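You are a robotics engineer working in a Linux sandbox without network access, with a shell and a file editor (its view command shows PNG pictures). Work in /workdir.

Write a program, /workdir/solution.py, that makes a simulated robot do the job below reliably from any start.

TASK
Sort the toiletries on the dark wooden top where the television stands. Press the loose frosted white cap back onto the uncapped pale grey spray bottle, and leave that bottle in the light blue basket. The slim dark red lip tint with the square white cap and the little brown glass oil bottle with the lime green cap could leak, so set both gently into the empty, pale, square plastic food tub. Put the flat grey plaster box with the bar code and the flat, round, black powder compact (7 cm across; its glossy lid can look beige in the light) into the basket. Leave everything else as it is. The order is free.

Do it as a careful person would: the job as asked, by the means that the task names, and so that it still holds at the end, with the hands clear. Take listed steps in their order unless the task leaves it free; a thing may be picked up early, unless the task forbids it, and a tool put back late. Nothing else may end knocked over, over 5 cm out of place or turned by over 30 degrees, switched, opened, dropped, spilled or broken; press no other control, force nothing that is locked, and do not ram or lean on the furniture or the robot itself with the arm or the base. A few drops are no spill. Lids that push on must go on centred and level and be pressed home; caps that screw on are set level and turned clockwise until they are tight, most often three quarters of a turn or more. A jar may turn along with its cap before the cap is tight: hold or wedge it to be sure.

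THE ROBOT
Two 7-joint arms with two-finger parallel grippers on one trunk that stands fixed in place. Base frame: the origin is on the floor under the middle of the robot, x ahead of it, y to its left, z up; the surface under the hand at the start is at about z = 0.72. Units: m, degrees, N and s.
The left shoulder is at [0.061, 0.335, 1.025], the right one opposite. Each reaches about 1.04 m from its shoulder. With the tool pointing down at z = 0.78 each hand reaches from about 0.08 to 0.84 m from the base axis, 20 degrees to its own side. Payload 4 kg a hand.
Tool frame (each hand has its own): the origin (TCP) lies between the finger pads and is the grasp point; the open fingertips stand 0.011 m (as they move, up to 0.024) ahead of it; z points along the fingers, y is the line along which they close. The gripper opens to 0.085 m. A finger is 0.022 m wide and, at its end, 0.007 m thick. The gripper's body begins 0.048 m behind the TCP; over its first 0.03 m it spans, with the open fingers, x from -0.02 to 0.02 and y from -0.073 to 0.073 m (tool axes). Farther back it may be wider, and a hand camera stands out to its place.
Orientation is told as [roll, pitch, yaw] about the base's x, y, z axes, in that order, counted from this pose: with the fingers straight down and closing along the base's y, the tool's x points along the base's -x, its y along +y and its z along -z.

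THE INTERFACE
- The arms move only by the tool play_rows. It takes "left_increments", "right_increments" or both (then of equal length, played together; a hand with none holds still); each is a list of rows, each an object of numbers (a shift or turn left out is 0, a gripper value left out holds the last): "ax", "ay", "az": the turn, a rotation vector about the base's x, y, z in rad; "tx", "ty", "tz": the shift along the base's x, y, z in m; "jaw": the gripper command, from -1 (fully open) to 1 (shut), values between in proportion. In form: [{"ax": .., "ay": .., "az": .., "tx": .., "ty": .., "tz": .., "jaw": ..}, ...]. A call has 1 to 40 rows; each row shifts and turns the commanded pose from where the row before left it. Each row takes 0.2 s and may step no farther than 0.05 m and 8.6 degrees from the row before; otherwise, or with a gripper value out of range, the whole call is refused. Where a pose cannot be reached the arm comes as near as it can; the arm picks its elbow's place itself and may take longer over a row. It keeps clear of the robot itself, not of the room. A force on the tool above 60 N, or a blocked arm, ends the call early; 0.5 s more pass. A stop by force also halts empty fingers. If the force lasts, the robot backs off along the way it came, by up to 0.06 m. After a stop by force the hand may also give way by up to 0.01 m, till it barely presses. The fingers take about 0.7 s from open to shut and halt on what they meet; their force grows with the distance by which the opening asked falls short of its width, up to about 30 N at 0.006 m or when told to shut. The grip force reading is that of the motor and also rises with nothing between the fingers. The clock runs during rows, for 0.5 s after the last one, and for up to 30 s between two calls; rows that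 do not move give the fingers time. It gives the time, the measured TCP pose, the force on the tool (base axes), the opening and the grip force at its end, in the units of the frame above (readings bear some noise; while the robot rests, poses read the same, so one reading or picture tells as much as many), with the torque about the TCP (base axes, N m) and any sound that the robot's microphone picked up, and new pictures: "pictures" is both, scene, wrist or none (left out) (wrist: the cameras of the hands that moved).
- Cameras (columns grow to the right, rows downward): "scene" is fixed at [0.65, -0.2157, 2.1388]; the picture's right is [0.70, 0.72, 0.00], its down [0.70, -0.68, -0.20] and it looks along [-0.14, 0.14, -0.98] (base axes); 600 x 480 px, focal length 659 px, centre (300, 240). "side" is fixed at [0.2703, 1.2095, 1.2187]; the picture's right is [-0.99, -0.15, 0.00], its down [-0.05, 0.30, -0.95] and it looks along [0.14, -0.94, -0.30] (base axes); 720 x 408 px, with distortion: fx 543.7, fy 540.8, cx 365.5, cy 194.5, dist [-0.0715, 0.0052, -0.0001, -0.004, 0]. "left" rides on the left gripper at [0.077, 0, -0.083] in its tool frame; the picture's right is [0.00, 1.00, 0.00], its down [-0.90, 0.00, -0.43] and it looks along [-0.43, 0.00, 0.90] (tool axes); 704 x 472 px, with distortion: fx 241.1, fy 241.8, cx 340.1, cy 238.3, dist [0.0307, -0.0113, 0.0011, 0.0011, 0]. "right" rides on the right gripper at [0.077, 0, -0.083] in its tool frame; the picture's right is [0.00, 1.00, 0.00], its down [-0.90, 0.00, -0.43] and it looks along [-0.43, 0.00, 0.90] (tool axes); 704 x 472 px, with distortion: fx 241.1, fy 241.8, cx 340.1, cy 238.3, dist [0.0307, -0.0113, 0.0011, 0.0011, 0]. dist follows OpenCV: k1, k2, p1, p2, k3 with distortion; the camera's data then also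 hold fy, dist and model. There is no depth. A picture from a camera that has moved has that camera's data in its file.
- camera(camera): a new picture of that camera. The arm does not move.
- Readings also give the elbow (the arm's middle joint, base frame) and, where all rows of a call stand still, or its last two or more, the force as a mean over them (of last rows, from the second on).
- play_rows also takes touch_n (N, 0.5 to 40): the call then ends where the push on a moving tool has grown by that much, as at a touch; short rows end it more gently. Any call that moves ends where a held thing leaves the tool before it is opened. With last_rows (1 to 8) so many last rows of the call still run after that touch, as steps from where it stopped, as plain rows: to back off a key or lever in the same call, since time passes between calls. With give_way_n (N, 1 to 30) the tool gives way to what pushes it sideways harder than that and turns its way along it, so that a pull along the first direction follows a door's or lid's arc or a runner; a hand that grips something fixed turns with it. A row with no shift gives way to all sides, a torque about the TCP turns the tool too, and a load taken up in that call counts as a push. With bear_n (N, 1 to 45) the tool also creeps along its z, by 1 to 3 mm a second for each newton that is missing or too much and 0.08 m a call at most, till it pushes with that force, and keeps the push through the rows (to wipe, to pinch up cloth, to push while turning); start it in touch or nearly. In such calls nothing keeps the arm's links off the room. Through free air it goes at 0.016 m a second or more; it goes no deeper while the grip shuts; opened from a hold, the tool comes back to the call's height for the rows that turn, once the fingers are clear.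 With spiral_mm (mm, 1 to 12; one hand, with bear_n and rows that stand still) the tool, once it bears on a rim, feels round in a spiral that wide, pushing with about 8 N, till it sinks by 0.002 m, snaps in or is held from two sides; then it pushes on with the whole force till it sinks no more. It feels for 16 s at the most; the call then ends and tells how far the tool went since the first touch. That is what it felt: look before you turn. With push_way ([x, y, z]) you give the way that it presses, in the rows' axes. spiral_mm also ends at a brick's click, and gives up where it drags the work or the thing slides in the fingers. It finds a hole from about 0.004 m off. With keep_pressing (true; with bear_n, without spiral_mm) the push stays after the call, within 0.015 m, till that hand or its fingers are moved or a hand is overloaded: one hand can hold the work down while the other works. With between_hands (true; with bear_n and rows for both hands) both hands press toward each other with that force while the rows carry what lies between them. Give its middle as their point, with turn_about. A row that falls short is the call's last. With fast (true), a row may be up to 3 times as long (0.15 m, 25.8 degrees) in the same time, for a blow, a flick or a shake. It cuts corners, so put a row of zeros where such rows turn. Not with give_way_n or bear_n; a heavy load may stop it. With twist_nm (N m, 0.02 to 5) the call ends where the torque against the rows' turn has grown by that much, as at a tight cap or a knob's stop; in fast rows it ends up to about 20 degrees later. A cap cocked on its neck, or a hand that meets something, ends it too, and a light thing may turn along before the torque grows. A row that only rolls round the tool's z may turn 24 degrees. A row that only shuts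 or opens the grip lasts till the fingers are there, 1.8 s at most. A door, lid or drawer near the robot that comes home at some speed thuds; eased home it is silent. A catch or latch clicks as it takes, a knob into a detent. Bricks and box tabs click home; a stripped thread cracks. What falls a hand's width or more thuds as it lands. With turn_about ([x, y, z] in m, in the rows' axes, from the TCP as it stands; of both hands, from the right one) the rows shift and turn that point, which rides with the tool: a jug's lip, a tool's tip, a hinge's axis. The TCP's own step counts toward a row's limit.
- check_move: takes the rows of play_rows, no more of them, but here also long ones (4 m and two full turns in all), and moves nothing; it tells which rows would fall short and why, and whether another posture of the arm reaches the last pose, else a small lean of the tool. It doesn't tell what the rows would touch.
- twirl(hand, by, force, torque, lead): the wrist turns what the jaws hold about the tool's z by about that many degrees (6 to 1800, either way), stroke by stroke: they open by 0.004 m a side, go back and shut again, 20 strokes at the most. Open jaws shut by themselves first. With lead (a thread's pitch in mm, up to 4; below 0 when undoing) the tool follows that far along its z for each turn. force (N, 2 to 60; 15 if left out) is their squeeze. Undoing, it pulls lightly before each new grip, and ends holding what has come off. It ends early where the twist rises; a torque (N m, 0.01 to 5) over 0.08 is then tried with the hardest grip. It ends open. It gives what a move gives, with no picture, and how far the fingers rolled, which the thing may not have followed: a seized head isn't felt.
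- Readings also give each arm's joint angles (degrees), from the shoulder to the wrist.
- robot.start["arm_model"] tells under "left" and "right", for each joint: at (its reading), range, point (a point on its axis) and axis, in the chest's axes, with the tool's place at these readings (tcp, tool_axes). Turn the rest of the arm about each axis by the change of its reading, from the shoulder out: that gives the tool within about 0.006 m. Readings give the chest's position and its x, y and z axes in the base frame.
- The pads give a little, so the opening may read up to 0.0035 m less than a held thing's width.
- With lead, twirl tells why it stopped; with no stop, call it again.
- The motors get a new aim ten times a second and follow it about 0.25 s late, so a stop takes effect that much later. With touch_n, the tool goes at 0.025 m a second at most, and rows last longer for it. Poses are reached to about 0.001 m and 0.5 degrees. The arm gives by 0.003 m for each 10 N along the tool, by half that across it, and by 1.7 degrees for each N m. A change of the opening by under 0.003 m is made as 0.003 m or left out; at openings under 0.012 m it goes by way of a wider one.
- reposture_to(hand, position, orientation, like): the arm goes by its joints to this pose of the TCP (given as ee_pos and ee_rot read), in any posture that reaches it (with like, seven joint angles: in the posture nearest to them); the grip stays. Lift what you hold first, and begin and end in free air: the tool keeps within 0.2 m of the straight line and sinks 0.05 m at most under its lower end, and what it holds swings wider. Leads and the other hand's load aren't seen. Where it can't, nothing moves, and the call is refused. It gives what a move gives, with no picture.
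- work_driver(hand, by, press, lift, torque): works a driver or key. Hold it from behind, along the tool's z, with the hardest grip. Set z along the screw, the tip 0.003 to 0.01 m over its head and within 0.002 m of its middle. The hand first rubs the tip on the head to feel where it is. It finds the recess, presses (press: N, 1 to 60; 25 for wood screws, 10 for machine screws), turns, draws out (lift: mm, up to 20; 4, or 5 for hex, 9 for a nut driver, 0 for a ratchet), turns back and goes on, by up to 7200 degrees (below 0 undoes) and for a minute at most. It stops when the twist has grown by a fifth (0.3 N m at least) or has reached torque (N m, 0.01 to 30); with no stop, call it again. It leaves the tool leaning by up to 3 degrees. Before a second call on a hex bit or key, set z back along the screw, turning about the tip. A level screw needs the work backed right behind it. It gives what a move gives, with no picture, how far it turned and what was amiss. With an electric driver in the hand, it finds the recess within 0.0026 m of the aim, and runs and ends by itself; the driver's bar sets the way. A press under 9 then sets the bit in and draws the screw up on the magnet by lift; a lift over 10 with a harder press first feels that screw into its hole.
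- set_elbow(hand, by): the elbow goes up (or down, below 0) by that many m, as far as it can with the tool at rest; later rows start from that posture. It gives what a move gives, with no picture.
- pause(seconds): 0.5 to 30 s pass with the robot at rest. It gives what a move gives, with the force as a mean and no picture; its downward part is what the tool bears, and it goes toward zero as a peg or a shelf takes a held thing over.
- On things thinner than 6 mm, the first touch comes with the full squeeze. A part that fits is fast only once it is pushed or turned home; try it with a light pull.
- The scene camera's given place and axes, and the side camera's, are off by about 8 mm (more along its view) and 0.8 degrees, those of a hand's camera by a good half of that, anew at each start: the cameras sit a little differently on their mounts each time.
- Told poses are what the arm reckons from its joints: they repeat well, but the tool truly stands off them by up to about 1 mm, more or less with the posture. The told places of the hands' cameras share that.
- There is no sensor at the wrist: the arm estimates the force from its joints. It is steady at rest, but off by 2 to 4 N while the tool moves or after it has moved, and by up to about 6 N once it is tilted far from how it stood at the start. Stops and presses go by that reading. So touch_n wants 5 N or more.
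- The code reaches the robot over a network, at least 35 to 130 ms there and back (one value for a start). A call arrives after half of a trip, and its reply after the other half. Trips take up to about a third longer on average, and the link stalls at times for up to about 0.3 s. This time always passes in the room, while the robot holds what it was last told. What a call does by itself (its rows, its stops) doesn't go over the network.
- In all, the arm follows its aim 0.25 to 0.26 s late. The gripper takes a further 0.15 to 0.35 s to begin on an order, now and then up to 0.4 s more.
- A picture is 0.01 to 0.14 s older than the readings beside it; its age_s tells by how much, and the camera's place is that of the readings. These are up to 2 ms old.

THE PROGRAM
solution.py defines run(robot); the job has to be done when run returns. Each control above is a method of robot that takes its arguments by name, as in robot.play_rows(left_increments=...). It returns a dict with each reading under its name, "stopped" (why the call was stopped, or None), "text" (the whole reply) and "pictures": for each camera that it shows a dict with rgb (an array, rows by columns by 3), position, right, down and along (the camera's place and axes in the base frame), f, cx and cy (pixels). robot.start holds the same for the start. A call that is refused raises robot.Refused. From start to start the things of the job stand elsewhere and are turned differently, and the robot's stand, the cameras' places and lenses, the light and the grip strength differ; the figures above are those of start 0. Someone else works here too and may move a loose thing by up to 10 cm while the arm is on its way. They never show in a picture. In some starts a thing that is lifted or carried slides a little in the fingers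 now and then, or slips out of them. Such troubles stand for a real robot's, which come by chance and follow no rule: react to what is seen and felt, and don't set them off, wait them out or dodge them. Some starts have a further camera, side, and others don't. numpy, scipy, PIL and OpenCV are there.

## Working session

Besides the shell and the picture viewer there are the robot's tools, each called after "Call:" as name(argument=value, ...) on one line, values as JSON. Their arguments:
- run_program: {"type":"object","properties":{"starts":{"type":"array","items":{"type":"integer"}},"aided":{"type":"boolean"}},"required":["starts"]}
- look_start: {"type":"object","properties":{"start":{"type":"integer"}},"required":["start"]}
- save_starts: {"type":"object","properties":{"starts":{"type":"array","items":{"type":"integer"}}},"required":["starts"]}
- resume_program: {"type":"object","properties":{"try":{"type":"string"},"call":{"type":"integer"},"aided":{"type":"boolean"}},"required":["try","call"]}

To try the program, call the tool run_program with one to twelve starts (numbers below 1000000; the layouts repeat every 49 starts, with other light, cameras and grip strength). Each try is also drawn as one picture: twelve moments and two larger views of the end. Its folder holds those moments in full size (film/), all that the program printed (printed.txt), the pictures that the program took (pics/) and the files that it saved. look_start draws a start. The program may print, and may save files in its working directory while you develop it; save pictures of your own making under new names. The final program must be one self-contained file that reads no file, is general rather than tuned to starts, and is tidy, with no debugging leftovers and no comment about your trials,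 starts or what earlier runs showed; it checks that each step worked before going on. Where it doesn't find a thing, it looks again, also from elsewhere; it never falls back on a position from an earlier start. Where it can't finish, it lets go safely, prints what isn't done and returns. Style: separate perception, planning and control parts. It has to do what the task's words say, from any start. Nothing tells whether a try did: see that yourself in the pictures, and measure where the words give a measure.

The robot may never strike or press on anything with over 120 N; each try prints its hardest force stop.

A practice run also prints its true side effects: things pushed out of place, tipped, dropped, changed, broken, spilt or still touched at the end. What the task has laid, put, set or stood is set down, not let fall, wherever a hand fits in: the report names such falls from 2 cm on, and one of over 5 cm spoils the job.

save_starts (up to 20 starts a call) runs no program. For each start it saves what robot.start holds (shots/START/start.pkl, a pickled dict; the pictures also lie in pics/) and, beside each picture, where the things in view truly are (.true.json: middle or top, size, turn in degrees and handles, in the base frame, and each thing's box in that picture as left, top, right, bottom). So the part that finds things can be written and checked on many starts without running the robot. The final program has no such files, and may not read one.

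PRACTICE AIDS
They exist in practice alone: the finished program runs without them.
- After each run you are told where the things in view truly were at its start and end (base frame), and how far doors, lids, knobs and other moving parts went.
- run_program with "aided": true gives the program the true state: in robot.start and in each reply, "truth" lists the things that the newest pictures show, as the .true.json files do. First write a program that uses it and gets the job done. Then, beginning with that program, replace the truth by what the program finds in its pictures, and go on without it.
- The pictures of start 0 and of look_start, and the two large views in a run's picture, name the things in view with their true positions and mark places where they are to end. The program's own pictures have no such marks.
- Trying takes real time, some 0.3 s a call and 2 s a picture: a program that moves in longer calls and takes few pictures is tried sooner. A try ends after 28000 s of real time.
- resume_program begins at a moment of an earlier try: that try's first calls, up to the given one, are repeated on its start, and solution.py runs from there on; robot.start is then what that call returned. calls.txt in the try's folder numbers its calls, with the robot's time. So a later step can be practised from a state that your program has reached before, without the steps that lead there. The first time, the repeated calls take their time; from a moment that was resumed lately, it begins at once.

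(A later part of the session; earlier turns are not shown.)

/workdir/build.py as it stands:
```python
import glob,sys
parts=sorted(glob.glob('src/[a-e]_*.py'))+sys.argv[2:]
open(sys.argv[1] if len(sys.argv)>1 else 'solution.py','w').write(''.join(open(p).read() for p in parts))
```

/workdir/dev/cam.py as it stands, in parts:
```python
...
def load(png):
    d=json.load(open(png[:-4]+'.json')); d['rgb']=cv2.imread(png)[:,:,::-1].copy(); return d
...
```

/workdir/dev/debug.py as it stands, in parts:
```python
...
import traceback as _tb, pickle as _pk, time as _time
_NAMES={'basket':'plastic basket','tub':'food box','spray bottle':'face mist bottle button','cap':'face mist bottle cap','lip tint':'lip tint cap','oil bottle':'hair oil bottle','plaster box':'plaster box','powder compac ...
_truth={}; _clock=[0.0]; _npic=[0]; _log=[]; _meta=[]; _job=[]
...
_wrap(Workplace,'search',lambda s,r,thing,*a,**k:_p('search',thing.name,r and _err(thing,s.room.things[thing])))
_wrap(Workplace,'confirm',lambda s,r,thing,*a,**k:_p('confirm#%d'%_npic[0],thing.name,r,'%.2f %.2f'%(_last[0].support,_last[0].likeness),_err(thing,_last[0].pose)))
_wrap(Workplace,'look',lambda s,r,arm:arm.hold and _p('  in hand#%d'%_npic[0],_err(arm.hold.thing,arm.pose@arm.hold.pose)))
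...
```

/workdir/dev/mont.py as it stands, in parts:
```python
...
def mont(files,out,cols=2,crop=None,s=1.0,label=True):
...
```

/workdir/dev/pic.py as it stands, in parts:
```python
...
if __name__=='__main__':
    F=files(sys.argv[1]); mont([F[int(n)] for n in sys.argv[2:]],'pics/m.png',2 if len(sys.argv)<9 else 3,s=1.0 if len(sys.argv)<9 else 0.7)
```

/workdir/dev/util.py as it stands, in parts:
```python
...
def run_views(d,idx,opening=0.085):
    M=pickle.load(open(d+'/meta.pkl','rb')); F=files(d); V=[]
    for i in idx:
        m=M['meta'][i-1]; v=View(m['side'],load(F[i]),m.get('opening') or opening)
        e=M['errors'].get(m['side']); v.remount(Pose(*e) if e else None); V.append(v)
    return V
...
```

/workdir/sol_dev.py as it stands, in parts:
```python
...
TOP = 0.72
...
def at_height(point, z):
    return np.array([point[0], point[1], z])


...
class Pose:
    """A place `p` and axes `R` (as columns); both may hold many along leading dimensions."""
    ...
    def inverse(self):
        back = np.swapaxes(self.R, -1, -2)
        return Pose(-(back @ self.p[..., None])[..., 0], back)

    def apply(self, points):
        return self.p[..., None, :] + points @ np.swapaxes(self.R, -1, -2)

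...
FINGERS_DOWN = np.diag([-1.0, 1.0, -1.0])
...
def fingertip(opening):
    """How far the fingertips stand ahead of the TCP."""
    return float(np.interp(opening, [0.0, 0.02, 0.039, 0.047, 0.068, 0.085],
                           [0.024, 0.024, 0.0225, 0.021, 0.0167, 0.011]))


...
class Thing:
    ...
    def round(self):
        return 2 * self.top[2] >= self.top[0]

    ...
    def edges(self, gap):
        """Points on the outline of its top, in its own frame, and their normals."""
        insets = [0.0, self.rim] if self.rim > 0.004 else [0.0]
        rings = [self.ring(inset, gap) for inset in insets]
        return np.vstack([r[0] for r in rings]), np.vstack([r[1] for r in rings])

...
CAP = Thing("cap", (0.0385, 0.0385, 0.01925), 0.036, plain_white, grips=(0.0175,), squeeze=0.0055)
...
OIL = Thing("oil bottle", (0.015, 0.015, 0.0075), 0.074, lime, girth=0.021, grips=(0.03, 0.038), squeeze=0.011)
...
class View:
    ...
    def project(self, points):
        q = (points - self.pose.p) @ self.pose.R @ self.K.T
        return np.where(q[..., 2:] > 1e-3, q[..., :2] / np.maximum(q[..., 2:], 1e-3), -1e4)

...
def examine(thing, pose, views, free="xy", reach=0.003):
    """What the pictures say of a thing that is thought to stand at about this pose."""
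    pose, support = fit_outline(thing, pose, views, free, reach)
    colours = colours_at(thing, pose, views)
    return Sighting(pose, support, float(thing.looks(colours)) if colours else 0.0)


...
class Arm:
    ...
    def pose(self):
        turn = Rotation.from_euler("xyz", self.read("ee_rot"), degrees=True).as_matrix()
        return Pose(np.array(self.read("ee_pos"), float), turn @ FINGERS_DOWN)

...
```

```bash
cd /workdir && python build.py sol_dev.py; cat > dev/tmp.py <<'E'
from dev.util import *
ims=[]
NM={'face mist bottle cap':CAP,'hair oil bottle':OIL}
for s in (1,4,14,41):
    d=f'runs/016_start{s}'; M=pickle.load(open(d+'/meta.pkl','rb'))['meta']
    for i,m in enumerate(M):
        if i and abs(m['opening']-M[i-1]['opening'])>0.008 and m['call']-M[i-1]['call']==2 and m['opening']<0.04:
            tool=Pose(np.array(m['ee_pos']),Rotation.from_euler('xyz',m['ee_rot'],degrees=True).as_matrix()@FINGERS_DOWN)
            for t in m['truth']:
                if t['name'] in NM and np.linalg.norm(np.array(t['centre'])-tool.p)<0.04:
                    th=NM[t['name']]; b=[x for x in M[i-1]['truth'] if x['name']==t['name']][0]
                    v0,v=run_views(d,[i,i+1]); p=Pose(at_height(t['centre'],TOP),np.eye(3))
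                    e0,e=examine(th,p,[v0]),examine(th,p,[v])
                    f=lambda q:round(1000*tool.inverse().apply(np.array([q]))[0,1],1)
                    print(s,m['side'][0],th.name,'true y before/after',f(b['centre']),f(t['centre']),'tilt',t['tilt'],'seen',f(e0.pose.p),f(e.pose.p),'%.2f %.2f'%(e0.support,e.support),'tool-vs-view',np.round(1000*(tool.inverse()@v.tool).p,1))
                    im=v.rgb[:,:,::-1].copy(); im=np.uint8(255*(im/255)**0.6); im=cv2.resize(im,None,fx=2,fy=2,interpolation=cv2.INTER_CUBIC)
                    y=m['opening']/2; z=fingertip(m['opening'])
                    for sg in(-1,1):
                        q=v.project(tool.apply(np.array([[0.011,sg*y,z],[-0.011,sg*y,z],[-0.011,sg*y,z-0.038],[0.011,sg*y,z-0.038]])))
                        cv2.polylines(im,[np.int32(q*2+0.5)],True,(0,255,0),1)
                    for q in v.project(e.pose.apply(th.edges(0.003)[0])): cv2.circle(im,tuple(np.int32(q*2+0.5).tolist()),1,(0,0,255),-1)
                    ims.append(im[420:780,520:860])
mont(ims,'pics/m.png',4)
E
python -m dev.tmp
```

```text
1 r cap true y before/after -1.4 0.8 tilt 0 seen -0.5 1.3 0.95 0.95 tool-vs-view [-0.7  1.1 -0.1]
1 l oil bottle true y before/after 1.2 1.2 tilt 0 seen 0.0 -0.1 0.68 0.74 tool-vs-view [-1.8  0.   1.2]
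4 l cap true y before/after 1.8 -0.4 tilt 0 seen 0.4 -1.9 0.97 0.94 tool-vs-view [-0.8 -1.9  0.9]
4 l oil bottle true y before/after 1.9 -0.3 tilt 3 seen 0.2 -3.3 0.98 1.00 tool-vs-view [ 0.7 -1.6  1.3]
14 l cap true y before/after -0.4 0.5 tilt 0 seen -0.7 0.0 0.95 1.00 tool-vs-view [ 1.8 -0.1  0.9]
14 l oil bottle true y before/after -0.2 -0.2 tilt 0 seen 1.1 2.0 0.98 1.00 tool-vs-view [0.6 1.5 1.3]
41 l cap true y before/after -0.9 -0.1 tilt 0 seen 0.8 1.7 0.91 1.00 tool-vs-view [0.3 1.5 0.4]
41 l oil bottle true y before/after -0.3 -0.3 tilt 1 seen 0.6 1.7 1.00 1.00 tool-vs-view [-1.4  1.1  0.1]
```

View /workdir/pics/m.png

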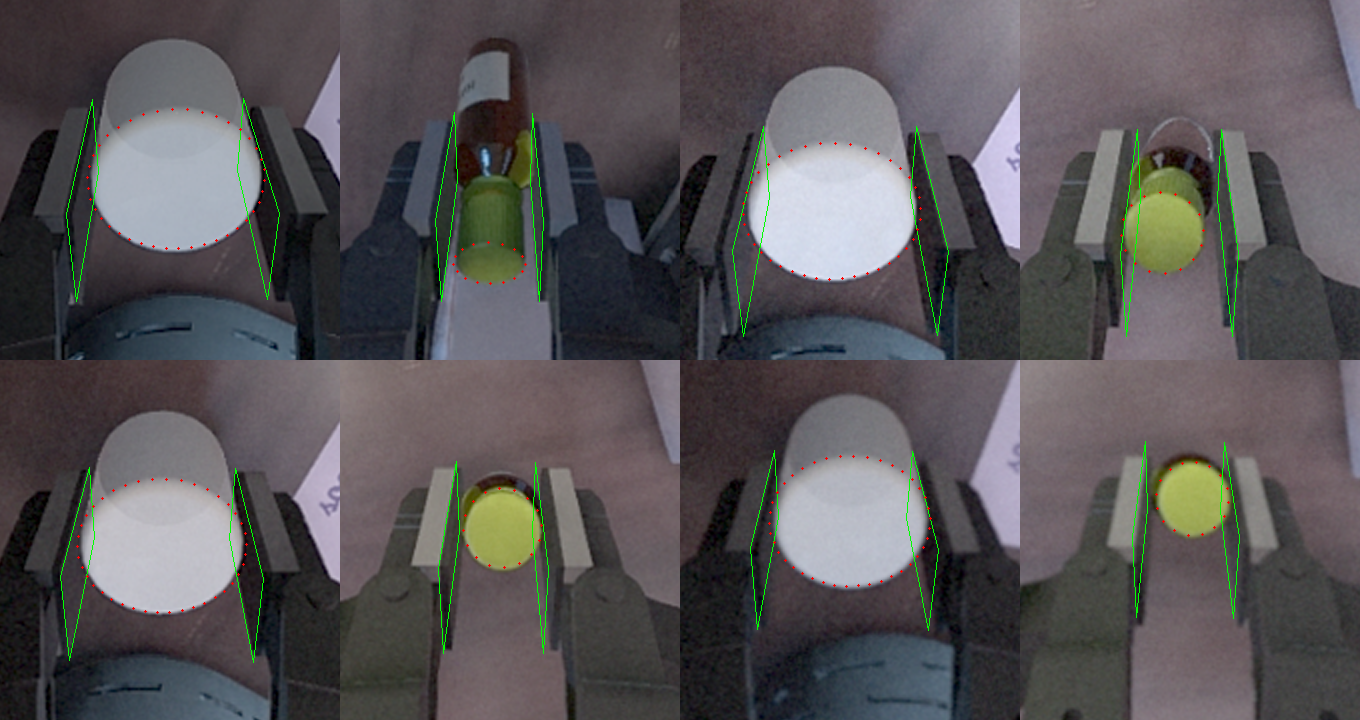

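```bash
cd /workdir && ls && wc -l src/*.py dev/*.py && cat build.py && cat src/a_common.py
```

```text
build.py
dev
lib_truth.py
pics
runs
shots
sol_dev.py
solution.py
src
start0
   237 src/a_common.py
   468 src/b_perception.py
   441 src/c_planning.py
   127 src/d_control.py
   267 src/e_job.py
    40 dev/base0.py
    63 dev/base1.py
    13 dev/cal_test.py
    43 dev/calib_try.py
    13 dev/cam.py
    27 dev/collect.py
    64 dev/debug.py
    17 dev/det_test.py
     5 dev/ed.py
     9 dev/edge_test.py
    14 dev/mont.py
     5 dev/pic.py
    15 dev/plan_test.py
    11 dev/relief_show.py
    47 dev/stereo_try.py
    53 dev/t1.py
    23 dev/tmp.py
    50 dev/util.py
  2052 total
import glob,sys
parts=sorted(glob.glob('src/[a-e]_*.py'))+sys.argv[2:]
open(sys.argv[1] if len(sys.argv)>1 else 'solution.py','w').write(''.join(open(p).read() for p in parts))
"""Sort the toiletries on the television's top.

Parts, in this order:
  models      what the hand and the things of the job look like
  perception  pictures -> the top's edge, camera mounts, heights, poses of things
  planning    poses and paths that are within reach and keep clear of the room
  control     the two arms
  the job     the steps, each with its check
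"""
from contextlib import suppress
from copy import copy
from dataclasses import dataclass, field, replace
from functools import lru_cache
from itertools import combinations, product
from typing import Callable

import cv2
import numpy as np
from scipy import ndimage
from scipy.optimize import least_squares
from scipy.spatial.transform import Rotation

TOP = 0.72
HANDS = ("left", "right")
UP = np.array([0.0, 0.0, 1.0])


class Trouble(Exception):
    """A step did not go as planned; it may be tried again."""


class OutOfReach(Trouble):
    """A move cannot be made; nothing has happened."""


def unit(v):
    return v / np.maximum(np.linalg.norm(v, axis=-1, keepdims=True), 1e-12)


def way(degrees):
    """The level unit vector with this azimuth."""
    a = np.radians(degrees)
    return np.stack([np.cos(a), np.sin(a), np.zeros_like(a)], -1)


def azimuth(v):
    return np.degrees(np.arctan2(v[..., 1], v[..., 0]))


def about_z(degrees):
    return Rotation.from_euler("z", degrees, degrees=True).as_matrix()


def signed_angle(a, b, axis):
    return np.degrees(np.arctan2(np.sum(np.cross(a, b) * axis, -1), np.sum(a * b, -1)))


def at_height(point, z):
    return np.array([point[0], point[1], z])


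def level_distance(a, b):
    return float(np.linalg.norm(a[:2] - b[:2]))


def ramp(x, zero, one):
    """0 at `zero`, 1 at `one`, linear in between."""
    return np.clip((x - zero) / (one - zero), 0.0, 1.0)


@dataclass(frozen=True)
class Pose:
    """A place `p` and axes `R` (as columns); both may hold many along leading dimensions."""
    p: np.ndarray
    R: np.ndarray

    def __getitem__(self, index):
        return Pose(self.p[index], self.R[index])

    def __matmul__(self, inner):
        return Pose(self.p + (self.R @ inner.p[..., None])[..., 0], self.R @ inner.R)

    def inverse(self):
        back = np.swapaxes(self.R, -1, -2)
        return Pose(-(back @ self.p[..., None])[..., 0], back)

    def apply(self, points):
        return self.p[..., None, :] + points @ np.swapaxes(self.R, -1, -2)

    def shifted(self, by):
        return Pose(self.p + by, self.R)

    @property
    def yaw(self):
        return azimuth(self.R[..., 0])

    @staticmethod
    def stack(poses):
        return Pose(np.array([a.p for a in poses]), np.array([a.R for a in poses]))


# ======================================================================================
# Models
# ======================================================================================

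FULL_OPENING = 0.085
FINGERS_DOWN = np.diag([-1.0, 1.0, -1.0])
CAMERA_PITCH = 25.5
CAMERA_MOUNT = Pose(np.array([0.077, 0.0, -0.083]),
                    Rotation.from_euler("zy", [90, -CAMERA_PITCH], degrees=True).as_matrix())


def fingertip(opening):
    """How far the fingertips stand ahead of the TCP."""
    return float(np.interp(opening, [0.0, 0.02, 0.039, 0.047, 0.068, 0.085],
                           [0.024, 0.024, 0.0225, 0.021, 0.0167, 0.011]))


def hand_links(opening):
    """The fingers and the palm in the tool frame: (half width in x, corners in y and z)."""
    y, z = opening / 2, fingertip(opening)
    knuckle = (y + 0.033, z - 0.046)
    driver = (0.066 + 0.09 * opening, -0.088 + 0.1 * (FULL_OPENING - opening))
    finger = [
        (0.011, [(y, z), (y + 0.007, z), (y + 0.012, z - 0.038), (y, z - 0.038)]),
        (0.0135, [(y + 0.008, z - 0.025), knuckle, (y + 0.004, z - 0.052)]),
        (0.0135, [knuckle, (y + 0.018, z - 0.058), (driver[0] - 0.02, driver[1] - 0.008), driver]),
        (0.0195, [(y + 0.002, z - 0.044), (y + 0.016, z - 0.046), (0.022, -0.088), (0.006, -0.082)]),
    ]
    other = [(half, [(-a, b) for a, b in corners]) for half, corners in finger]
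    palm = (0.02, [(-0.018, -0.05), (0.018, -0.05), (0.04, -0.08), (-0.04, -0.08)])
    return finger + other + [palm]


@lru_cache(None)
def outline(length, width, corner, gap):
    """Points about `gap` apart round a rectangle with rounded corners, and their outward normals."""
    a, b = length / 2 - corner, width / 2 - corner
    points, normals = [], []
    for k, (centre, run) in enumerate([((a, b), b), ((-a, b), a), ((-a, -b), b), ((a, -b), a)]):
        centre, n = np.array([*centre, 0.0]), round(2 * run / gap)
        for i in range(n):
            points.append(centre + corner * way(90.0 * k) - way(90.0 * k + 90) * 2 * run * (i + 0.5) / n)
            normals.append(way(90.0 * k))
        n = round(corner * np.pi / 2 / gap)
        for i in range(n):
            normals.append(way(90.0 * (k + (i + 0.5) / n)))
            points.append(centre + corner * normals[-1])
    return np.array(points), np.array(normals)


@dataclass(frozen=True)
class Colours:
    """How the top of a thing looks, in logarithms of the pixel values."""
    red: float          # red less green
    blue: float         # blue less green
    light: float        # brightness less that of the picture's bright parts
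    contrast: float     # brightness less that just outside its outline
    spread: float       # from its dark parts to its bright ones
    motley: float       # how far its hues differ from one another


@dataclass(frozen=True)
class Thing:
    """A thing as it stands; its frame lies in the middle of its foot, x along its length."""
    name: str
    top: tuple                          # length, width and corner radius of its top face
    height: float
    looks: Callable[[Colours], float]   # 0 to 1: how well these colours fit
    rim: float = 0.0                    # for an open container, the width of its rim
    girth: float = 0.0                  # its diameter, where that exceeds the top's
    grips: tuple = ()                   # how high above its foot the pads may end, best first
    play: float = 0.008                 # room on either side between it and the open pads
    squeeze: float = 0.008              # by how much the opening asked falls short of its width

    @property
    def round(self):
        return 2 * self.top[2] >= self.top[0]

    @property
    def symmetry(self):
        return 90 if self.top[0] == self.top[1] else 180

    @property
    def footprint(self):
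        return (self.girth, self.girth, self.girth / 2) if self.girth else self.top

    def edges(self, gap):
        """Points on the outline of its top, in its own frame, and their normals."""
        insets = [0.0, self.rim] if self.rim > 0.004 else [0.0]
        rings = [self.ring(inset, gap) for inset in insets]
        return np.vstack([r[0] for r in rings]), np.vstack([r[1] for r in rings])

    def ring(self, inset, gap):
        length, width, corner = self.top
        points, normals = outline(length - 2 * inset, width - 2 * inset, max(corner - inset, 0.0), gap)
        return points + self.height * UP, normals


def pale_blue(c):
    return ramp(c.blue - c.red, 0.03, 0.12) * ramp(c.blue - c.red, 0.9, 0.6) * ramp(c.light, -0.9, -0.5)


def neutral(c):
    return ramp(abs(c.red) + abs(c.blue), 0.45, 0.28)


def plain_white(c):
    return neutral(c) * ramp(c.light, -0.9, -0.4) * ramp(c.spread, 0.5, 0.25) * ramp(c.contrast, 0.0, 0.2)


def lime(c):
    return ramp(c.blue, -0.25, -0.45) * ramp(c.red, -0.5, -0.3) * ramp(c.red, 0.15, 0.05)


def printed_grey(c):
    return neutral(c) * ramp(c.spread, 0.12, 0.25) * ramp(c.light, -1.3, -0.9) * ramp(c.motley, 0.3, 0.15)


def glossy_black(c):
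    return ramp(abs(c.red) + abs(c.blue), 0.6, 0.35) * (1 - 0.25 * ramp(c.light, -0.6, -0.2))


BASKET = Thing("basket", (0.2275, 0.1675, 0.056), 0.108, pale_blue, rim=0.0065)
TUB = Thing("tub", (0.092, 0.092, 0.02), 0.05, lambda c: neutral(c) * ramp(c.light, -1.0, -0.6), rim=0.003)
BOTTLE = Thing("spray bottle", (0.0205, 0.0205, 0.01025), 0.1325, plain_white, girth=0.039)
CAP = Thing("cap", (0.0385, 0.0385, 0.01925), 0.036, plain_white, grips=(0.0175,), squeeze=0.0055)
TINT = Thing("lip tint", (0.0175, 0.0175, 0.001), 0.101, plain_white, grips=(0.074, 0.08, 0.086), play=0.005)
OIL = Thing("oil bottle", (0.015, 0.015, 0.0075), 0.074, lime, girth=0.021, grips=(0.03, 0.038), squeeze=0.011)
PLASTERS = Thing("plaster box", (0.06, 0.047, 0.0), 0.0185, printed_grey, grips=(0.004, 0.007, 0.01),
                 play=0.006, squeeze=0.004)
COMPACT = Thing("powder compact", (0.0675, 0.0675, 0.03375), 0.017, glossy_black, grips=(0.003, 0.005, 0.007))
THINGS = (BASKET, TUB, BOTTLE, CAP, TINT, OIL, PLASTERS, COMPACT)

FLOOR = 0.003           # thickness of the containers' floors
WALL_SLOPE = 0.16       # how far their walls draw in per metre of depth
CAP_SEAT = 0.102        # height above the bottle's foot of the cap's rim when it is on
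```

```bash
cd /workdir && cat src/b_perception.py
```

```text
# ======================================================================================
# Perception: pictures
# ======================================================================================

@dataclass(frozen=True)
class Grid:
    """A level patch of square cells; rows run along the frame's x, columns along its y."""
    frame: Pose
    shape: tuple
    cell: float

    @staticmethod
    def around(point, radius, cell):
        n = 2 * round(radius / cell) + 1
        corner = at_height(point[:2] - (n // 2) * cell, 0.0)
        return Grid(Pose(corner, np.eye(3)), (n, n), cell)

    def place(self, row, column, z):
        local = np.stack(np.broadcast_arrays(row * self.cell, column * self.cell, z), -1)
        return self.frame.p + local @ self.frame.R.T

    def places(self, z):
        return self.place(*np.indices(self.shape), z)

    def index(self, points):
        return ((points - self.frame.p) @ self.frame.R)[..., :2] / self.cell


class View:
    """An undistorted picture, the pose of its camera, and which pixels show the room."""

    def __init__(self, camera, picture, opening=None):
        self.camera, self.opening = camera, opening
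        raw = np.ascontiguousarray(picture["rgb"], np.uint8)
        self.size = raw.shape[1::-1]
        self.K = np.array([[picture["f"], 0, picture["cx"]],
                           [0, picture.get("fy", picture["f"]), picture["cy"]], [0, 0, 1.0]])
        maps = cv2.initUndistortRectifyMap(self.K, np.array(picture.get("dist", [0] * 5), float),
                                           None, self.K, self.size, cv2.CV_32FC1)
        self.rgb = cv2.remap(raw, *maps, cv2.INTER_CUBIC)
        covered = cv2.remap(np.ones(raw.shape[:2], np.uint8), *maps, cv2.INTER_NEAREST)
        self.covered = cv2.erode(covered, np.ones((5, 5)), borderValue=0)
        self.smooth = cv2.GaussianBlur(self.rgb.astype(np.float32), (0, 0), 0.7)
        self.soft = np.log(self.smooth + 20)
        self.white = float(np.percentile(self.soft[::4, ::4].mean(2), 90))
        axes = np.column_stack([picture[k] for k in ("right", "down", "along")])
        self.told = Pose(np.array(picture["position"], float), Rotation.from_matrix(axes).as_matrix())
        self.tool = self.told @ CAMERA_MOUNT.inverse()
        self.remount(None)

    def remount(self, error):
        """Take the camera to sit off its told pose by `error` (None where that is not known)."""
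        self.pose = self.told if error is None else self.told @ error
        self.mask = self.covered.copy()
        if self.camera in HANDS:
            for half, corners in hand_links(self.opening):
                link = np.array([(x, *c) for x in (-half, half) for c in corners])
                self.hide(self.tool.apply(link), 18 if error is None else 4)

    def hide(self, points, margin):
        """Mask the outline of these points, widened by so many pixels."""
        hull = cv2.convexHull(np.clip(self.project(points), -5000, 5000).astype(np.int32))
        cv2.fillConvexPoly(self.mask, hull, 0)
        cv2.polylines(self.mask, [hull], True, 0, 2 * margin)

    def project(self, points):
        q = (points - self.pose.p) @ self.pose.R @ self.K.T
        return np.where(q[..., 2:] > 1e-3, q[..., :2] / np.maximum(q[..., 2:], 1e-3), -1e4)

    def sample(self, image, points, mode=cv2.INTER_LINEAR):
        pixels = self.project(points).astype(np.float32).reshape(-1, points.shape[-2], 2)
        return cv2.remap(image, pixels, None, mode).reshape(points.shape[:-1] + image.shape[2:])

    def shows(self, points):
        return self.sample(self.mask, points, cv2.INTER_NEAREST) > 0

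    def pixel_size(self, points):
        return ((points - self.pose.p) @ self.pose.R[:, 2]) / self.K[0, 0]

    def flatten(self, grid, z):
        """The picture as seen on the level plane at height z, and which cells it shows."""
        origin = grid.place(0, 0, z)
        steps = [grid.place(0, 1, z) - origin, grid.place(1, 0, z) - origin, origin - self.pose.p]
        H = self.K @ self.pose.R.T @ np.column_stack(steps)
        size, inverse = grid.shape[::-1], cv2.WARP_INVERSE_MAP
        image = cv2.warpPerspective(self.soft, H, size, flags=inverse | cv2.INTER_LINEAR)
        shown = cv2.warpPerspective(self.mask, H, size, flags=inverse | cv2.INTER_NEAREST)
        rows, columns = np.ogrid[:grid.shape[0], :grid.shape[1]]
        ahead = H[2, 0] * columns + H[2, 1] * rows + H[2, 2] > 0.02
        return image, (cv2.erode(shown, np.ones((3, 3))) > 0) & ahead


def gradients(image):
    """Change per cell along the rows' and the columns' index."""
    return (cv2.Sobel(image, cv2.CV_32F, 0, 1, scale=1 / 8), cv2.Sobel(image, cv2.CV_32F, 1, 0, scale=1 / 8))


def find_front_edge(views):
    """A frame on the straight edge where the bright floor gives way to the dark top.

    Its x points from the edge into the top, its y along the edge.
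    """
    grid = Grid.around(np.array([0.45, 0.0]), 0.9, 0.005)
    places = grid.places(TOP)
    angles, bin_width, bins = np.arange(-80.0, 80.0, 0.5), 0.01, 100
    votes = np.zeros((len(angles), bins))
    for view in views:
        image, shown = view.flatten(grid, TOP)
        white = np.percentile(view.soft[..., 0], 90)
        bright = ramp(image[..., 0] - white, -0.7, -0.35).astype(np.float32)
        darker = -np.stack(gradients(cv2.GaussianBlur(bright, (0, 0), 1.0)), -1)
        strength = np.linalg.norm(darker, axis=-1)
        wide = cv2.blur(bright, (17, 17))
        ok = shown & (strength > 0.08) & (wide > 0.25) & (wide < 0.75)
        spots, toward, weight = places[ok], azimuth(darker[ok]), strength[ok]
        for row, angle in enumerate(angles):
            near = np.abs(toward - angle) < 6
            votes[row] += np.histogram(spots[near] @ way(angle), bins, (0, bins * bin_width),
                                       weights=weight[near])[0]
    votes = ndimage.gaussian_filter(votes, (1.5, 0.8))
    votes[:, :10] = 0
    row, column = np.unravel_index(votes.argmax(), votes.shape)
    return Pose(way(angles[row]) * (column + 0.5) * bin_width, about_z(angles[row]))


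def find_blue_patch(views, edge):
    """How far along the edge the largest light blue patch lies."""
    grid = Grid(edge.shifted(-edge.R[:, 1]), (20, 200), 0.01)
    evidence = np.zeros(grid.shape[1])
    for view in views:
        image, shown = view.flatten(grid, TOP + 0.07)
        red, green, blue = np.moveaxis(image, -1, 0)
        bright = ramp(blue - np.percentile(view.soft[..., 2], 90), -1.0, -0.5)
        evidence += (shown * bright * ramp(blue - red, 0.1, 0.3) * ramp(green - red, 0.05, 0.15)).sum(0)
    return ndimage.gaussian_filter1d(evidence, 8).argmax() * grid.cell - 1.0


# ======================================================================================
# Perception: how a hand's camera really sits
# ======================================================================================

def landmarks(view):
    """Rays (camera frame) and descriptors of the picture's distinct spots."""
    grey = (255 * (cv2.cvtColor(view.rgb, cv2.COLOR_RGB2GRAY) / 255.0) ** 0.7).astype(np.uint8)
    spots, codes = cv2.SIFT_create(1500, contrastThreshold=0.015).detectAndCompute(grey, view.mask)
    if len(spots) < 2:
        return np.zeros((0, 3)), np.zeros((0, 128), np.float32)
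    pixels = np.array([(s.pt[0] - 0.25, s.pt[1] - 0.25, 1.0) for s in spots])
    return unit(pixels @ np.linalg.inv(view.K).T), np.sqrt(codes / codes.sum(1, keepdims=True))


def match(codes_a, codes_b):
    """Indices of the descriptors that clearly belong together."""
    likeness = codes_a @ codes_b.T
    rows, best = np.arange(len(likeness)), likeness.argmax(1)
    second = np.partition(likeness, -2, axis=1)[:, -2]
    ok = (1 - likeness[rows, best] < 0.56 * (1 - second)) & (likeness.argmax(0)[best] == rows)
    return rows[ok], best[ok]


def fingertip_edges():
    """Points on the silhouette of the fully open pads (tool frame), the edges' ways and normals."""
    half, gap, tip = FINGER_MODEL
    rows = []
    for s in (-1, 1):
        rows += [((half, s * (gap + y), tip), (0, 1, 0), (0, 0, 1)) for y in np.linspace(0.002, 0.005, 8)]
        rows += [((x, s * gap, tip), (1, 0, 0), (0, -s, 0)) for x in np.linspace(-0.005, 0.008, 10)]
        rows += [((-half, s * gap, tip - z), (0, 0, 1), (0, -s, 0)) for z in np.linspace(0.004, 0.018, 10)]
    return np.moveaxis(np.array(rows), 1, 0)


FINGER_MODEL = (0.011, 0.0426, 0.0085)


def find_mount_error(views):
    """How the camera sits off its told pose, from pictures with open fingers; None if unsure.

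    The rays to each spot of the room have to meet, and the fingertips have to show where they are.
    """
    marks = [landmarks(view) for view in views]
    pairs = []
    for a, b in combinations(range(len(views)), 2):
        apart = np.linalg.norm(views[a].told.p - views[b].told.p)
        if 0.03 < apart < 0.25 and len(marks[a][0]) and len(marks[b][0]):
            i, j = match(marks[a][1], marks[b][1])
            pairs.append((views[a].told, views[b].told, marks[a][0][i], marks[b][0][j]))
    if len(views) < 4 or sum(len(pair[2]) for pair in pairs) < 200:
        return None
    focal = views[0].K[0, 0]
    tips, tip_ways, tip_normals = fingertip_edges()
    backlit = copy(views[0])
    backlit.smooth = np.percentile([view.smooth for view in views], 85, axis=0).astype(np.float32)

    def error_of(x):
        return Pose(x[:3], Rotation.from_rotvec(x[3:]).as_matrix())

    def room_misses(x):
        error, pixels = error_of(x), []
        for told_a, told_b, rays_a, rays_b in pairs:
            a, b = told_a @ error, told_b @ error
            rays_a, rays_b = rays_a @ a.R.T, rays_b @ b.R.T
            plane_a, plane_b = np.cross(a.p - b.p, rays_a), np.cross(a.p - b.p, rays_b)
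            pixels.append(focal * np.sum(plane_a * rays_b, 1) / np.sqrt(np.sum(plane_a ** 2 + plane_b ** 2, 1)))
        return np.concatenate(pixels)

    def tip_misses(x, rays):
        camera = CAMERA_MOUNT @ error_of(x)
        return focal * np.sum(unit(np.cross(tips - camera.p, tip_ways)) * (rays @ camera.R.T), 1)

    def solve(misses, x, spread):
        return least_squares(misses, x, loss="cauchy", f_scale=spread, x_scale=1e-3).x

    plausible = np.abs(room_misses(np.zeros(6))) < 12
    x = solve(lambda x: np.r_[room_misses(x)[plausible], 100 * x], np.zeros(6), 2.0)
    for reach, spread in ((0.005, 1.0), (0.001, 0.4)):
        backlit.pose = CAMERA_MOUNT @ error_of(x)
        _, shift, _ = trace_edges(backlit, tips, tip_normals, tip_ways, reach)
        rays = unit(backlit.pose.inverse().apply(tips + shift[:, None] * tip_normals))
        x = solve(lambda x: np.r_[room_misses(x)[plausible], np.tile(tip_misses(x, rays), 10)], x, spread)
    return error_of(x)


# ======================================================================================
# Perception: things
# ======================================================================================

@dataclass(frozen=True)
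class Sighting:
    pose: Pose
    support: float      # the share of its visible outline that the pictures bear out
    likeness: float     # how well its colours fit

    @property
    def score(self):
        return self.support * self.likeness


def edge_field(views, grid, z):
    """Edge directions (as doubled angles) on a plane, averaged: only what lies in it adds up."""
    field_sum, weights = np.zeros(grid.shape, np.complex64), np.zeros(grid.shape, np.float32)
    places = grid.places(z).astype(np.float32)
    for view in views:
        image, shown = view.flatten(grid, z)
        if shown.any():
            gx, gy = gradients(image)
            xx, yy, xy = (cv2.transform(a, np.full((1, 3), 1 / 3)) for a in (gx * gx, gy * gy, gx * gy))
            offset = places - view.pose.p.astype(np.float32)
            weight = shown / np.einsum("ijk,ijk->ij", offset, offset) ** 2
            field_sum += (xx - yy + 2j * xy) * (weight / (xx + yy + 0.04 ** 2))
            weights += weight
    return field_sum / np.maximum(weights, 1e-6)


def outline_peaks(thing, field, grid, z, count, within):
    """The poses at which the thing's outline best follows the edges of a field."""
    points, normals = thing.edges(grid.cell)
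    radius = np.hypot(*thing.top[:2]) / 2
    half = int(radius / grid.cell) + 3
    turns = 1 if thing.round else int(np.ceil(np.radians(thing.symmetry) * radius / (1.5 * grid.cell)))
    yaws = np.arange(turns) * thing.symmetry / turns
    parts = [cv2.GaussianBlur(part, (0, 0), 0.6) for part in (field.real.copy(), field.imag.copy())]
    best, best_yaw = np.zeros(grid.shape, np.float32), np.zeros(grid.shape)
    for yaw in yaws:
        cells = np.round((points @ about_z(yaw).T)[:, :2] / grid.cell).astype(int) + half
        kernel = np.zeros((2 * half + 1,) * 2, complex)
        np.add.at(kernel, tuple(cells.T), np.exp(2j * np.radians(azimuth(normals) + yaw)) / len(points))
        response = sum(cv2.filter2D(part, -1, k.astype(np.float32), borderType=cv2.BORDER_CONSTANT)
                       for part, k in zip(parts, (kernel.real, kernel.imag)))
        best_yaw[response > best] = yaw
        best = np.maximum(best, response)
    rows, columns = np.nonzero((best == cv2.dilate(best, np.ones((7, 7)))) & (best > 0.12) & within)
    order = np.argsort(-best[rows, columns])[:count]
    return [(best[r, c], Pose(grid.place(r, c, z - thing.height), grid.frame.R @ about_z(best_yaw[r, c])))
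            for r, c in zip(rows[order], columns[order])]


def colours_at(thing, pose, views):
    """The colours of the thing's top if it stood at this pose; None if no picture shows it."""
    short = thing.top[1]
    insets = [thing.rim / 2] if thing.rim else np.array([0.14, 0.24, 0.34, 0.44]) * short
    inside = pose.apply(np.vstack([thing.ring(float(inset), short / 12)[0] for inset in insets]))
    outside = pose.apply(thing.ring(-0.004, short / 12)[0])
    rows = []
    for view in sorted(views, key=lambda v: np.linalg.norm(v.pose.p - pose.p))[:8]:
        shown, shown_outside = view.shows(inside), view.shows(outside)
        if shown.mean() > 0.3 and shown_outside.mean() > 0.2:
            colours = view.sample(view.soft, inside)[shown]
            red, green, blue = np.median(colours, 0)
            dark, light, bright = np.percentile(colours.mean(1), [10, 50, 90])
            around = np.median(view.sample(view.soft, outside)[shown_outside].mean(1))
            hues = colours[:, [0, 2]] - colours[:, [1]] - (red - green, blue - green)
            rows.append((red - green, blue - green, light - view.white, light - around, bright - dark,
                         np.percentile(np.abs(hues).sum(1), 85)))
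    return Colours(*np.median(rows, 0)) if rows else None


def trace_edges(view, points, normals, ways, reach):
    """For points of an outline: whether the view shows them, how far along the normal an edge
    lies, and how sharp that edge is (little where it runs across the outline's way)."""
    size = view.pixel_size(points)
    offsets = np.linspace(-1, 1, 21) * (reach + 1.5 * size)[:, None]
    lines = points[:, None] + offsets[..., None] * normals[:, None]
    colours = view.sample(view.smooth, lines)
    gap = offsets[:, 1] - offsets[:, 0]
    slope = np.linalg.norm(colours[:, 2:] - colours[:, :-2], axis=-1) * (size / (2 * gap))[:, None]
    inner = slope[:, 1:-1]
    peaks = inner * (inner >= slope[:, :-2]) * (inner > slope[:, 2:])
    at = (peaks * np.exp(-0.5 * (offsets[:, 2:-2] / reach) ** 2)).argmax(1)
    rows = np.arange(len(at))
    before, peak, after = slope[rows, at], slope[rows, at + 1], slope[rows, at + 2]
    between = np.clip(0.5 * (after - before) / np.maximum(2 * peak - before - after, 1e-6), -1, 1)
    aside = view.sample(view.smooth, lines[rows, at + 2, None] + (ways * size[:, None])[:, None] * [[-1], [1]])
    crossing = np.linalg.norm(aside[:, 1] - aside[:, 0], axis=-1) / 2
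    level = np.linalg.norm(colours[rows, at + 2], axis=-1) + 35
    shown = view.shows(lines[:, ::10]).all(1)
    return shown, offsets[rows, at + 2] + gap * between, (peaks[rows, at] - 2.5 * crossing) / level


def fit_outline(thing, pose, views, free="xy", reach=0.003):
    """Move the pose till the thing's outline lies on the pictures' edges; also gives the support.

    `free` names what may change besides the turn about its axis: x, y, z and t for the tilt.
    """
    local, local_normals = thing.edges(min(thing.top[1] / 14, 0.004))
    views = sorted(views, key=lambda v: np.linalg.norm(v.pose.p - pose.p))[:8]
    stiffness = np.array([1e-6 if c in free else 1e6 for c in "xyztt"] + [1e6 if thing.round else 1e-9, 0.05])
    support = 0.0
    for window in (reach, reach / 2, 0.001, 0.001):
        points, normals, axis = pose.apply(local), local_normals @ pose.R.T, pose.R[:, 2]
        centre = pose.p + thing.height * axis
        rows, shifts, weights, sizes, votes = [], [], [], [], []
        for view in views:
            shown, shift, step = trace_edges(view, points, normals, np.cross(axis, normals), window)
            rays = unit(points - view.pose.p)
            lever = normals - axis * (np.sum(rays * normals, 1) / (rays @ axis))[:, None]
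            jacobian = np.column_stack([lever @ pose.R, np.cross(points - centre, lever) @ pose.R, np.ones(len(rays))])
            rows.append(jacobian[shown])
            shifts.append(shift[shown])
            weights.append(ramp(step, 0.005, 0.025)[shown])
            sizes.append(view.pixel_size(points)[shown])
            votes.append(np.full(shown.sum(), shown.mean()))
        rows, shifts, weights, sizes, votes = map(np.concatenate, (rows, shifts, weights, sizes, votes))
        if len(rows) < 0.3 * len(local):
            return pose, 0.0
        x, tolerance = np.zeros(7), 0.0003 + 0.5 * sizes
        for widen in (4, 2, 1, 1):
            agree = 1 / (1 + ((shifts - rows @ x) / (widen * tolerance)) ** 2)
            weight = weights * agree * (0.001 / tolerance) ** 2
            weight /= max(weight.sum(), 1e-9)
            x = np.linalg.solve(rows.T * weight @ rows + np.diag(stiffness), rows.T * weight @ shifts)
        near = np.abs(shifts - rows @ np.r_[x[:6], np.clip(x[6], -0.0008, 0.0008)]) < 1.3 * tolerance
        support = float(np.average(weights * near, weights=votes / sizes ** 2))
        turned = pose.R @ Rotation.from_rotvec(x[3:6]).as_matrix()
        pose = Pose(centre + pose.R @ x[:3] - thing.height * turned[:, 2], turned)
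    return pose, support


def views_of(point, views):
    """The views by the camera that came nearest to the point: one camera agrees best with itself."""
    nearest = sorted(views, key=lambda view: np.linalg.norm(view.pose.p - point))[:5]
    camera = max(HANDS, key=lambda side: sum(view.camera == side for view in nearest))
    return [view for view in views if view.camera == camera]


def examine(thing, pose, views, free="xy", reach=0.003):
    """What the pictures say of a thing that is thought to stand at about this pose."""
    pose, support = fit_outline(thing, pose, views, free, reach)
    colours = colours_at(thing, pose, views)
    return Sighting(pose, support, float(thing.looks(colours)) if colours else 0.0)


def sightings(thing, views, grid, foot, within=True):
    """Places on a grid where the pictures show this thing with its foot at that height, best first."""
    z = foot + thing.height
    rated = []
    for strength, pose in outline_peaks(thing, edge_field(views, grid, z), grid, z, 12, within):
        colours = colours_at(thing, pose, views)
        if colours:
            rated.append((strength * thing.looks(colours), pose))
    found = [examine(thing, pose, views_of(pose.p, views), "xyz")
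             for merit, pose in sorted(rated, key=lambda r: -r[0])[:3] if merit > 0.02]
    return sorted((s for s in found if abs(s.pose.p[2] - foot) < 0.006), key=lambda s: -s.score)


# ======================================================================================
# Perception: heights
# ======================================================================================

def stereo_points(a, b):
    """Points of the room from two pictures taken side by side from above."""
    focal, width, height = a.K[0, 0], 680, 520
    base = np.linalg.norm(b.pose.p - a.pose.p)
    right = (b.pose.p - a.pose.p) / base
    along = unit(right * right[2] - UP)
    axes = np.column_stack([right, np.cross(along, right), along])
    above = (a.pose.p[2] + b.pose.p[2]) / 2 - TOP
    least = int(0.85 * focal * base / (above + 0.1))
    span = 16 * int(np.clip((focal * base / max(above - 0.16, 0.04) - least) // 16 + 1, 3, 10))
    images, masks, centres = [], [], [width / 2 + 80 - least / 2, width / 2 + 80 + least / 2]
    for view, centre in zip((a, b), centres):
        K = np.array([[focal, 0, centre], [0, focal, height / 2], [0, 0, 1]])
        H = K @ axes.T @ view.pose.R @ np.linalg.inv(view.K)
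        images.append(cv2.warpPerspective((255 * (view.smooth / 255) ** 0.6).astype(np.uint8), H, (width, height)))
        masks.append(cv2.warpPerspective(view.mask, H, (width, height), flags=cv2.INTER_NEAREST) > 0)
    matcher = cv2.StereoSGBM_create(0, span, 5, P1=600, P2=2400, disp12MaxDiff=1, preFilterCap=31,
                                    uniquenessRatio=12, speckleWindowSize=40, speckleRange=1,
                                    mode=cv2.STEREO_SGBM_MODE_HH)
    disparity = matcher.compute(*images) / 16
    texture = cv2.blur(np.abs(gradients(cv2.cvtColor(images[0], cv2.COLOR_RGB2GRAY))[1]), (3, 3))
    rows, columns = np.nonzero((disparity > 0) & masks[0] & (texture > 1.5))
    disparity = disparity[rows, columns]
    partners = np.maximum(np.round(columns - disparity).astype(int), 0)
    differs = np.abs(images[0][rows, columns].astype(int) - images[1][rows, partners]).max(1)
    rays = np.column_stack([(columns - centres[0]) / focal, (rows - height / 2) / focal, np.ones(len(rows))])
    points = a.pose.p + rays @ axes.T * (focal * base / (disparity + least))[:, None]
    return points[masks[1][rows, partners] & (differs < 45)]


def find_relief(views, grid):
    """For each cell, the greatest height that several pairs of pictures agree on (else the top's)."""
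    shape, lowest = (*grid.shape, 64), TOP - 4 * grid.cell
    votes, hit = np.zeros(shape, np.uint8), np.zeros(shape, bool)
    for a, b in combinations(views, 2):
        apart = b.pose.p - a.pose.p
        if a.camera == b.camera and 0.03 < np.linalg.norm(apart) < 0.16 and abs(unit(apart)[2]) < 0.55:
            points = stereo_points(a, b)
            cells = np.round(np.column_stack([grid.index(points), (points[:, 2] - lowest) / grid.cell])).astype(int)
            seen = np.zeros(shape, bool)
            seen[tuple(cells[((cells >= 0) & (cells < shape)).all(1)].T)] = True
            hit |= seen
            votes += ndimage.maximum_filter(seen, (2, 2, 3))
    solid = hit & (votes >= 3)
    parts, _ = ndimage.label(ndimage.maximum_filter(solid, 2))
    solid &= np.bincount(parts[solid], minlength=parts.max() + 1)[parts] >= 10
    return np.maximum(lowest + grid.cell * (solid * np.arange(shape[2])).max(2), TOP)


def find_wall(views, grid):
    """For each column of the grid, the first row that is taken by the television; None if unseen.

    The television is the space above the top that looks black from everywhere. Beside it, the
    hands may go a little deeper.
    """
    black, seen = np.zeros(grid.shape), np.zeros(grid.shape)
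    front = slice(round(0.06 / grid.cell), round(0.21 / grid.cell))
    for view in views:
        on_top, shown = view.flatten(grid, TOP)
        if shown[front].any():
            wood = np.exp(np.percentile(on_top.max(2)[front][shown[front]], 30)) - 20
            image, shown = view.flatten(grid, TOP + 0.08)
            black += shown & (np.exp(image.max(2)) - 20 < 0.6 * wood)
            seen += shown
    depth = round(0.045 / grid.cell)
    is_black = (black > 0.8 * seen).astype(np.uint8)
    thick = cv2.morphologyEx(is_black, cv2.MORPH_OPEN, np.ones((depth | 1, 5)), borderValue=0)
    parts, count = ndimage.label(thick)
    if not count:
        return None
    screen = parts == np.bincount(parts[parts > 0]).argmax()
    face = int(np.median(screen.argmax(0)[screen.any(0)]))
    behind = slice(face + depth // 2, face + 2 * depth)
    taken = black[behind].sum(0) >= 0.6 * seen[behind].sum(0)
    taken = ndimage.minimum_filter1d(ndimage.maximum_filter1d(taken, 2 * depth + 1), 2 * depth + 1)
    runs, _ = ndimage.label(taken)
    beside = ~np.isin(runs, runs[screen.any(0) & taken])
    return face + beside * round(0.06 / grid.cell) - round(0.006 / grid.cell)
```

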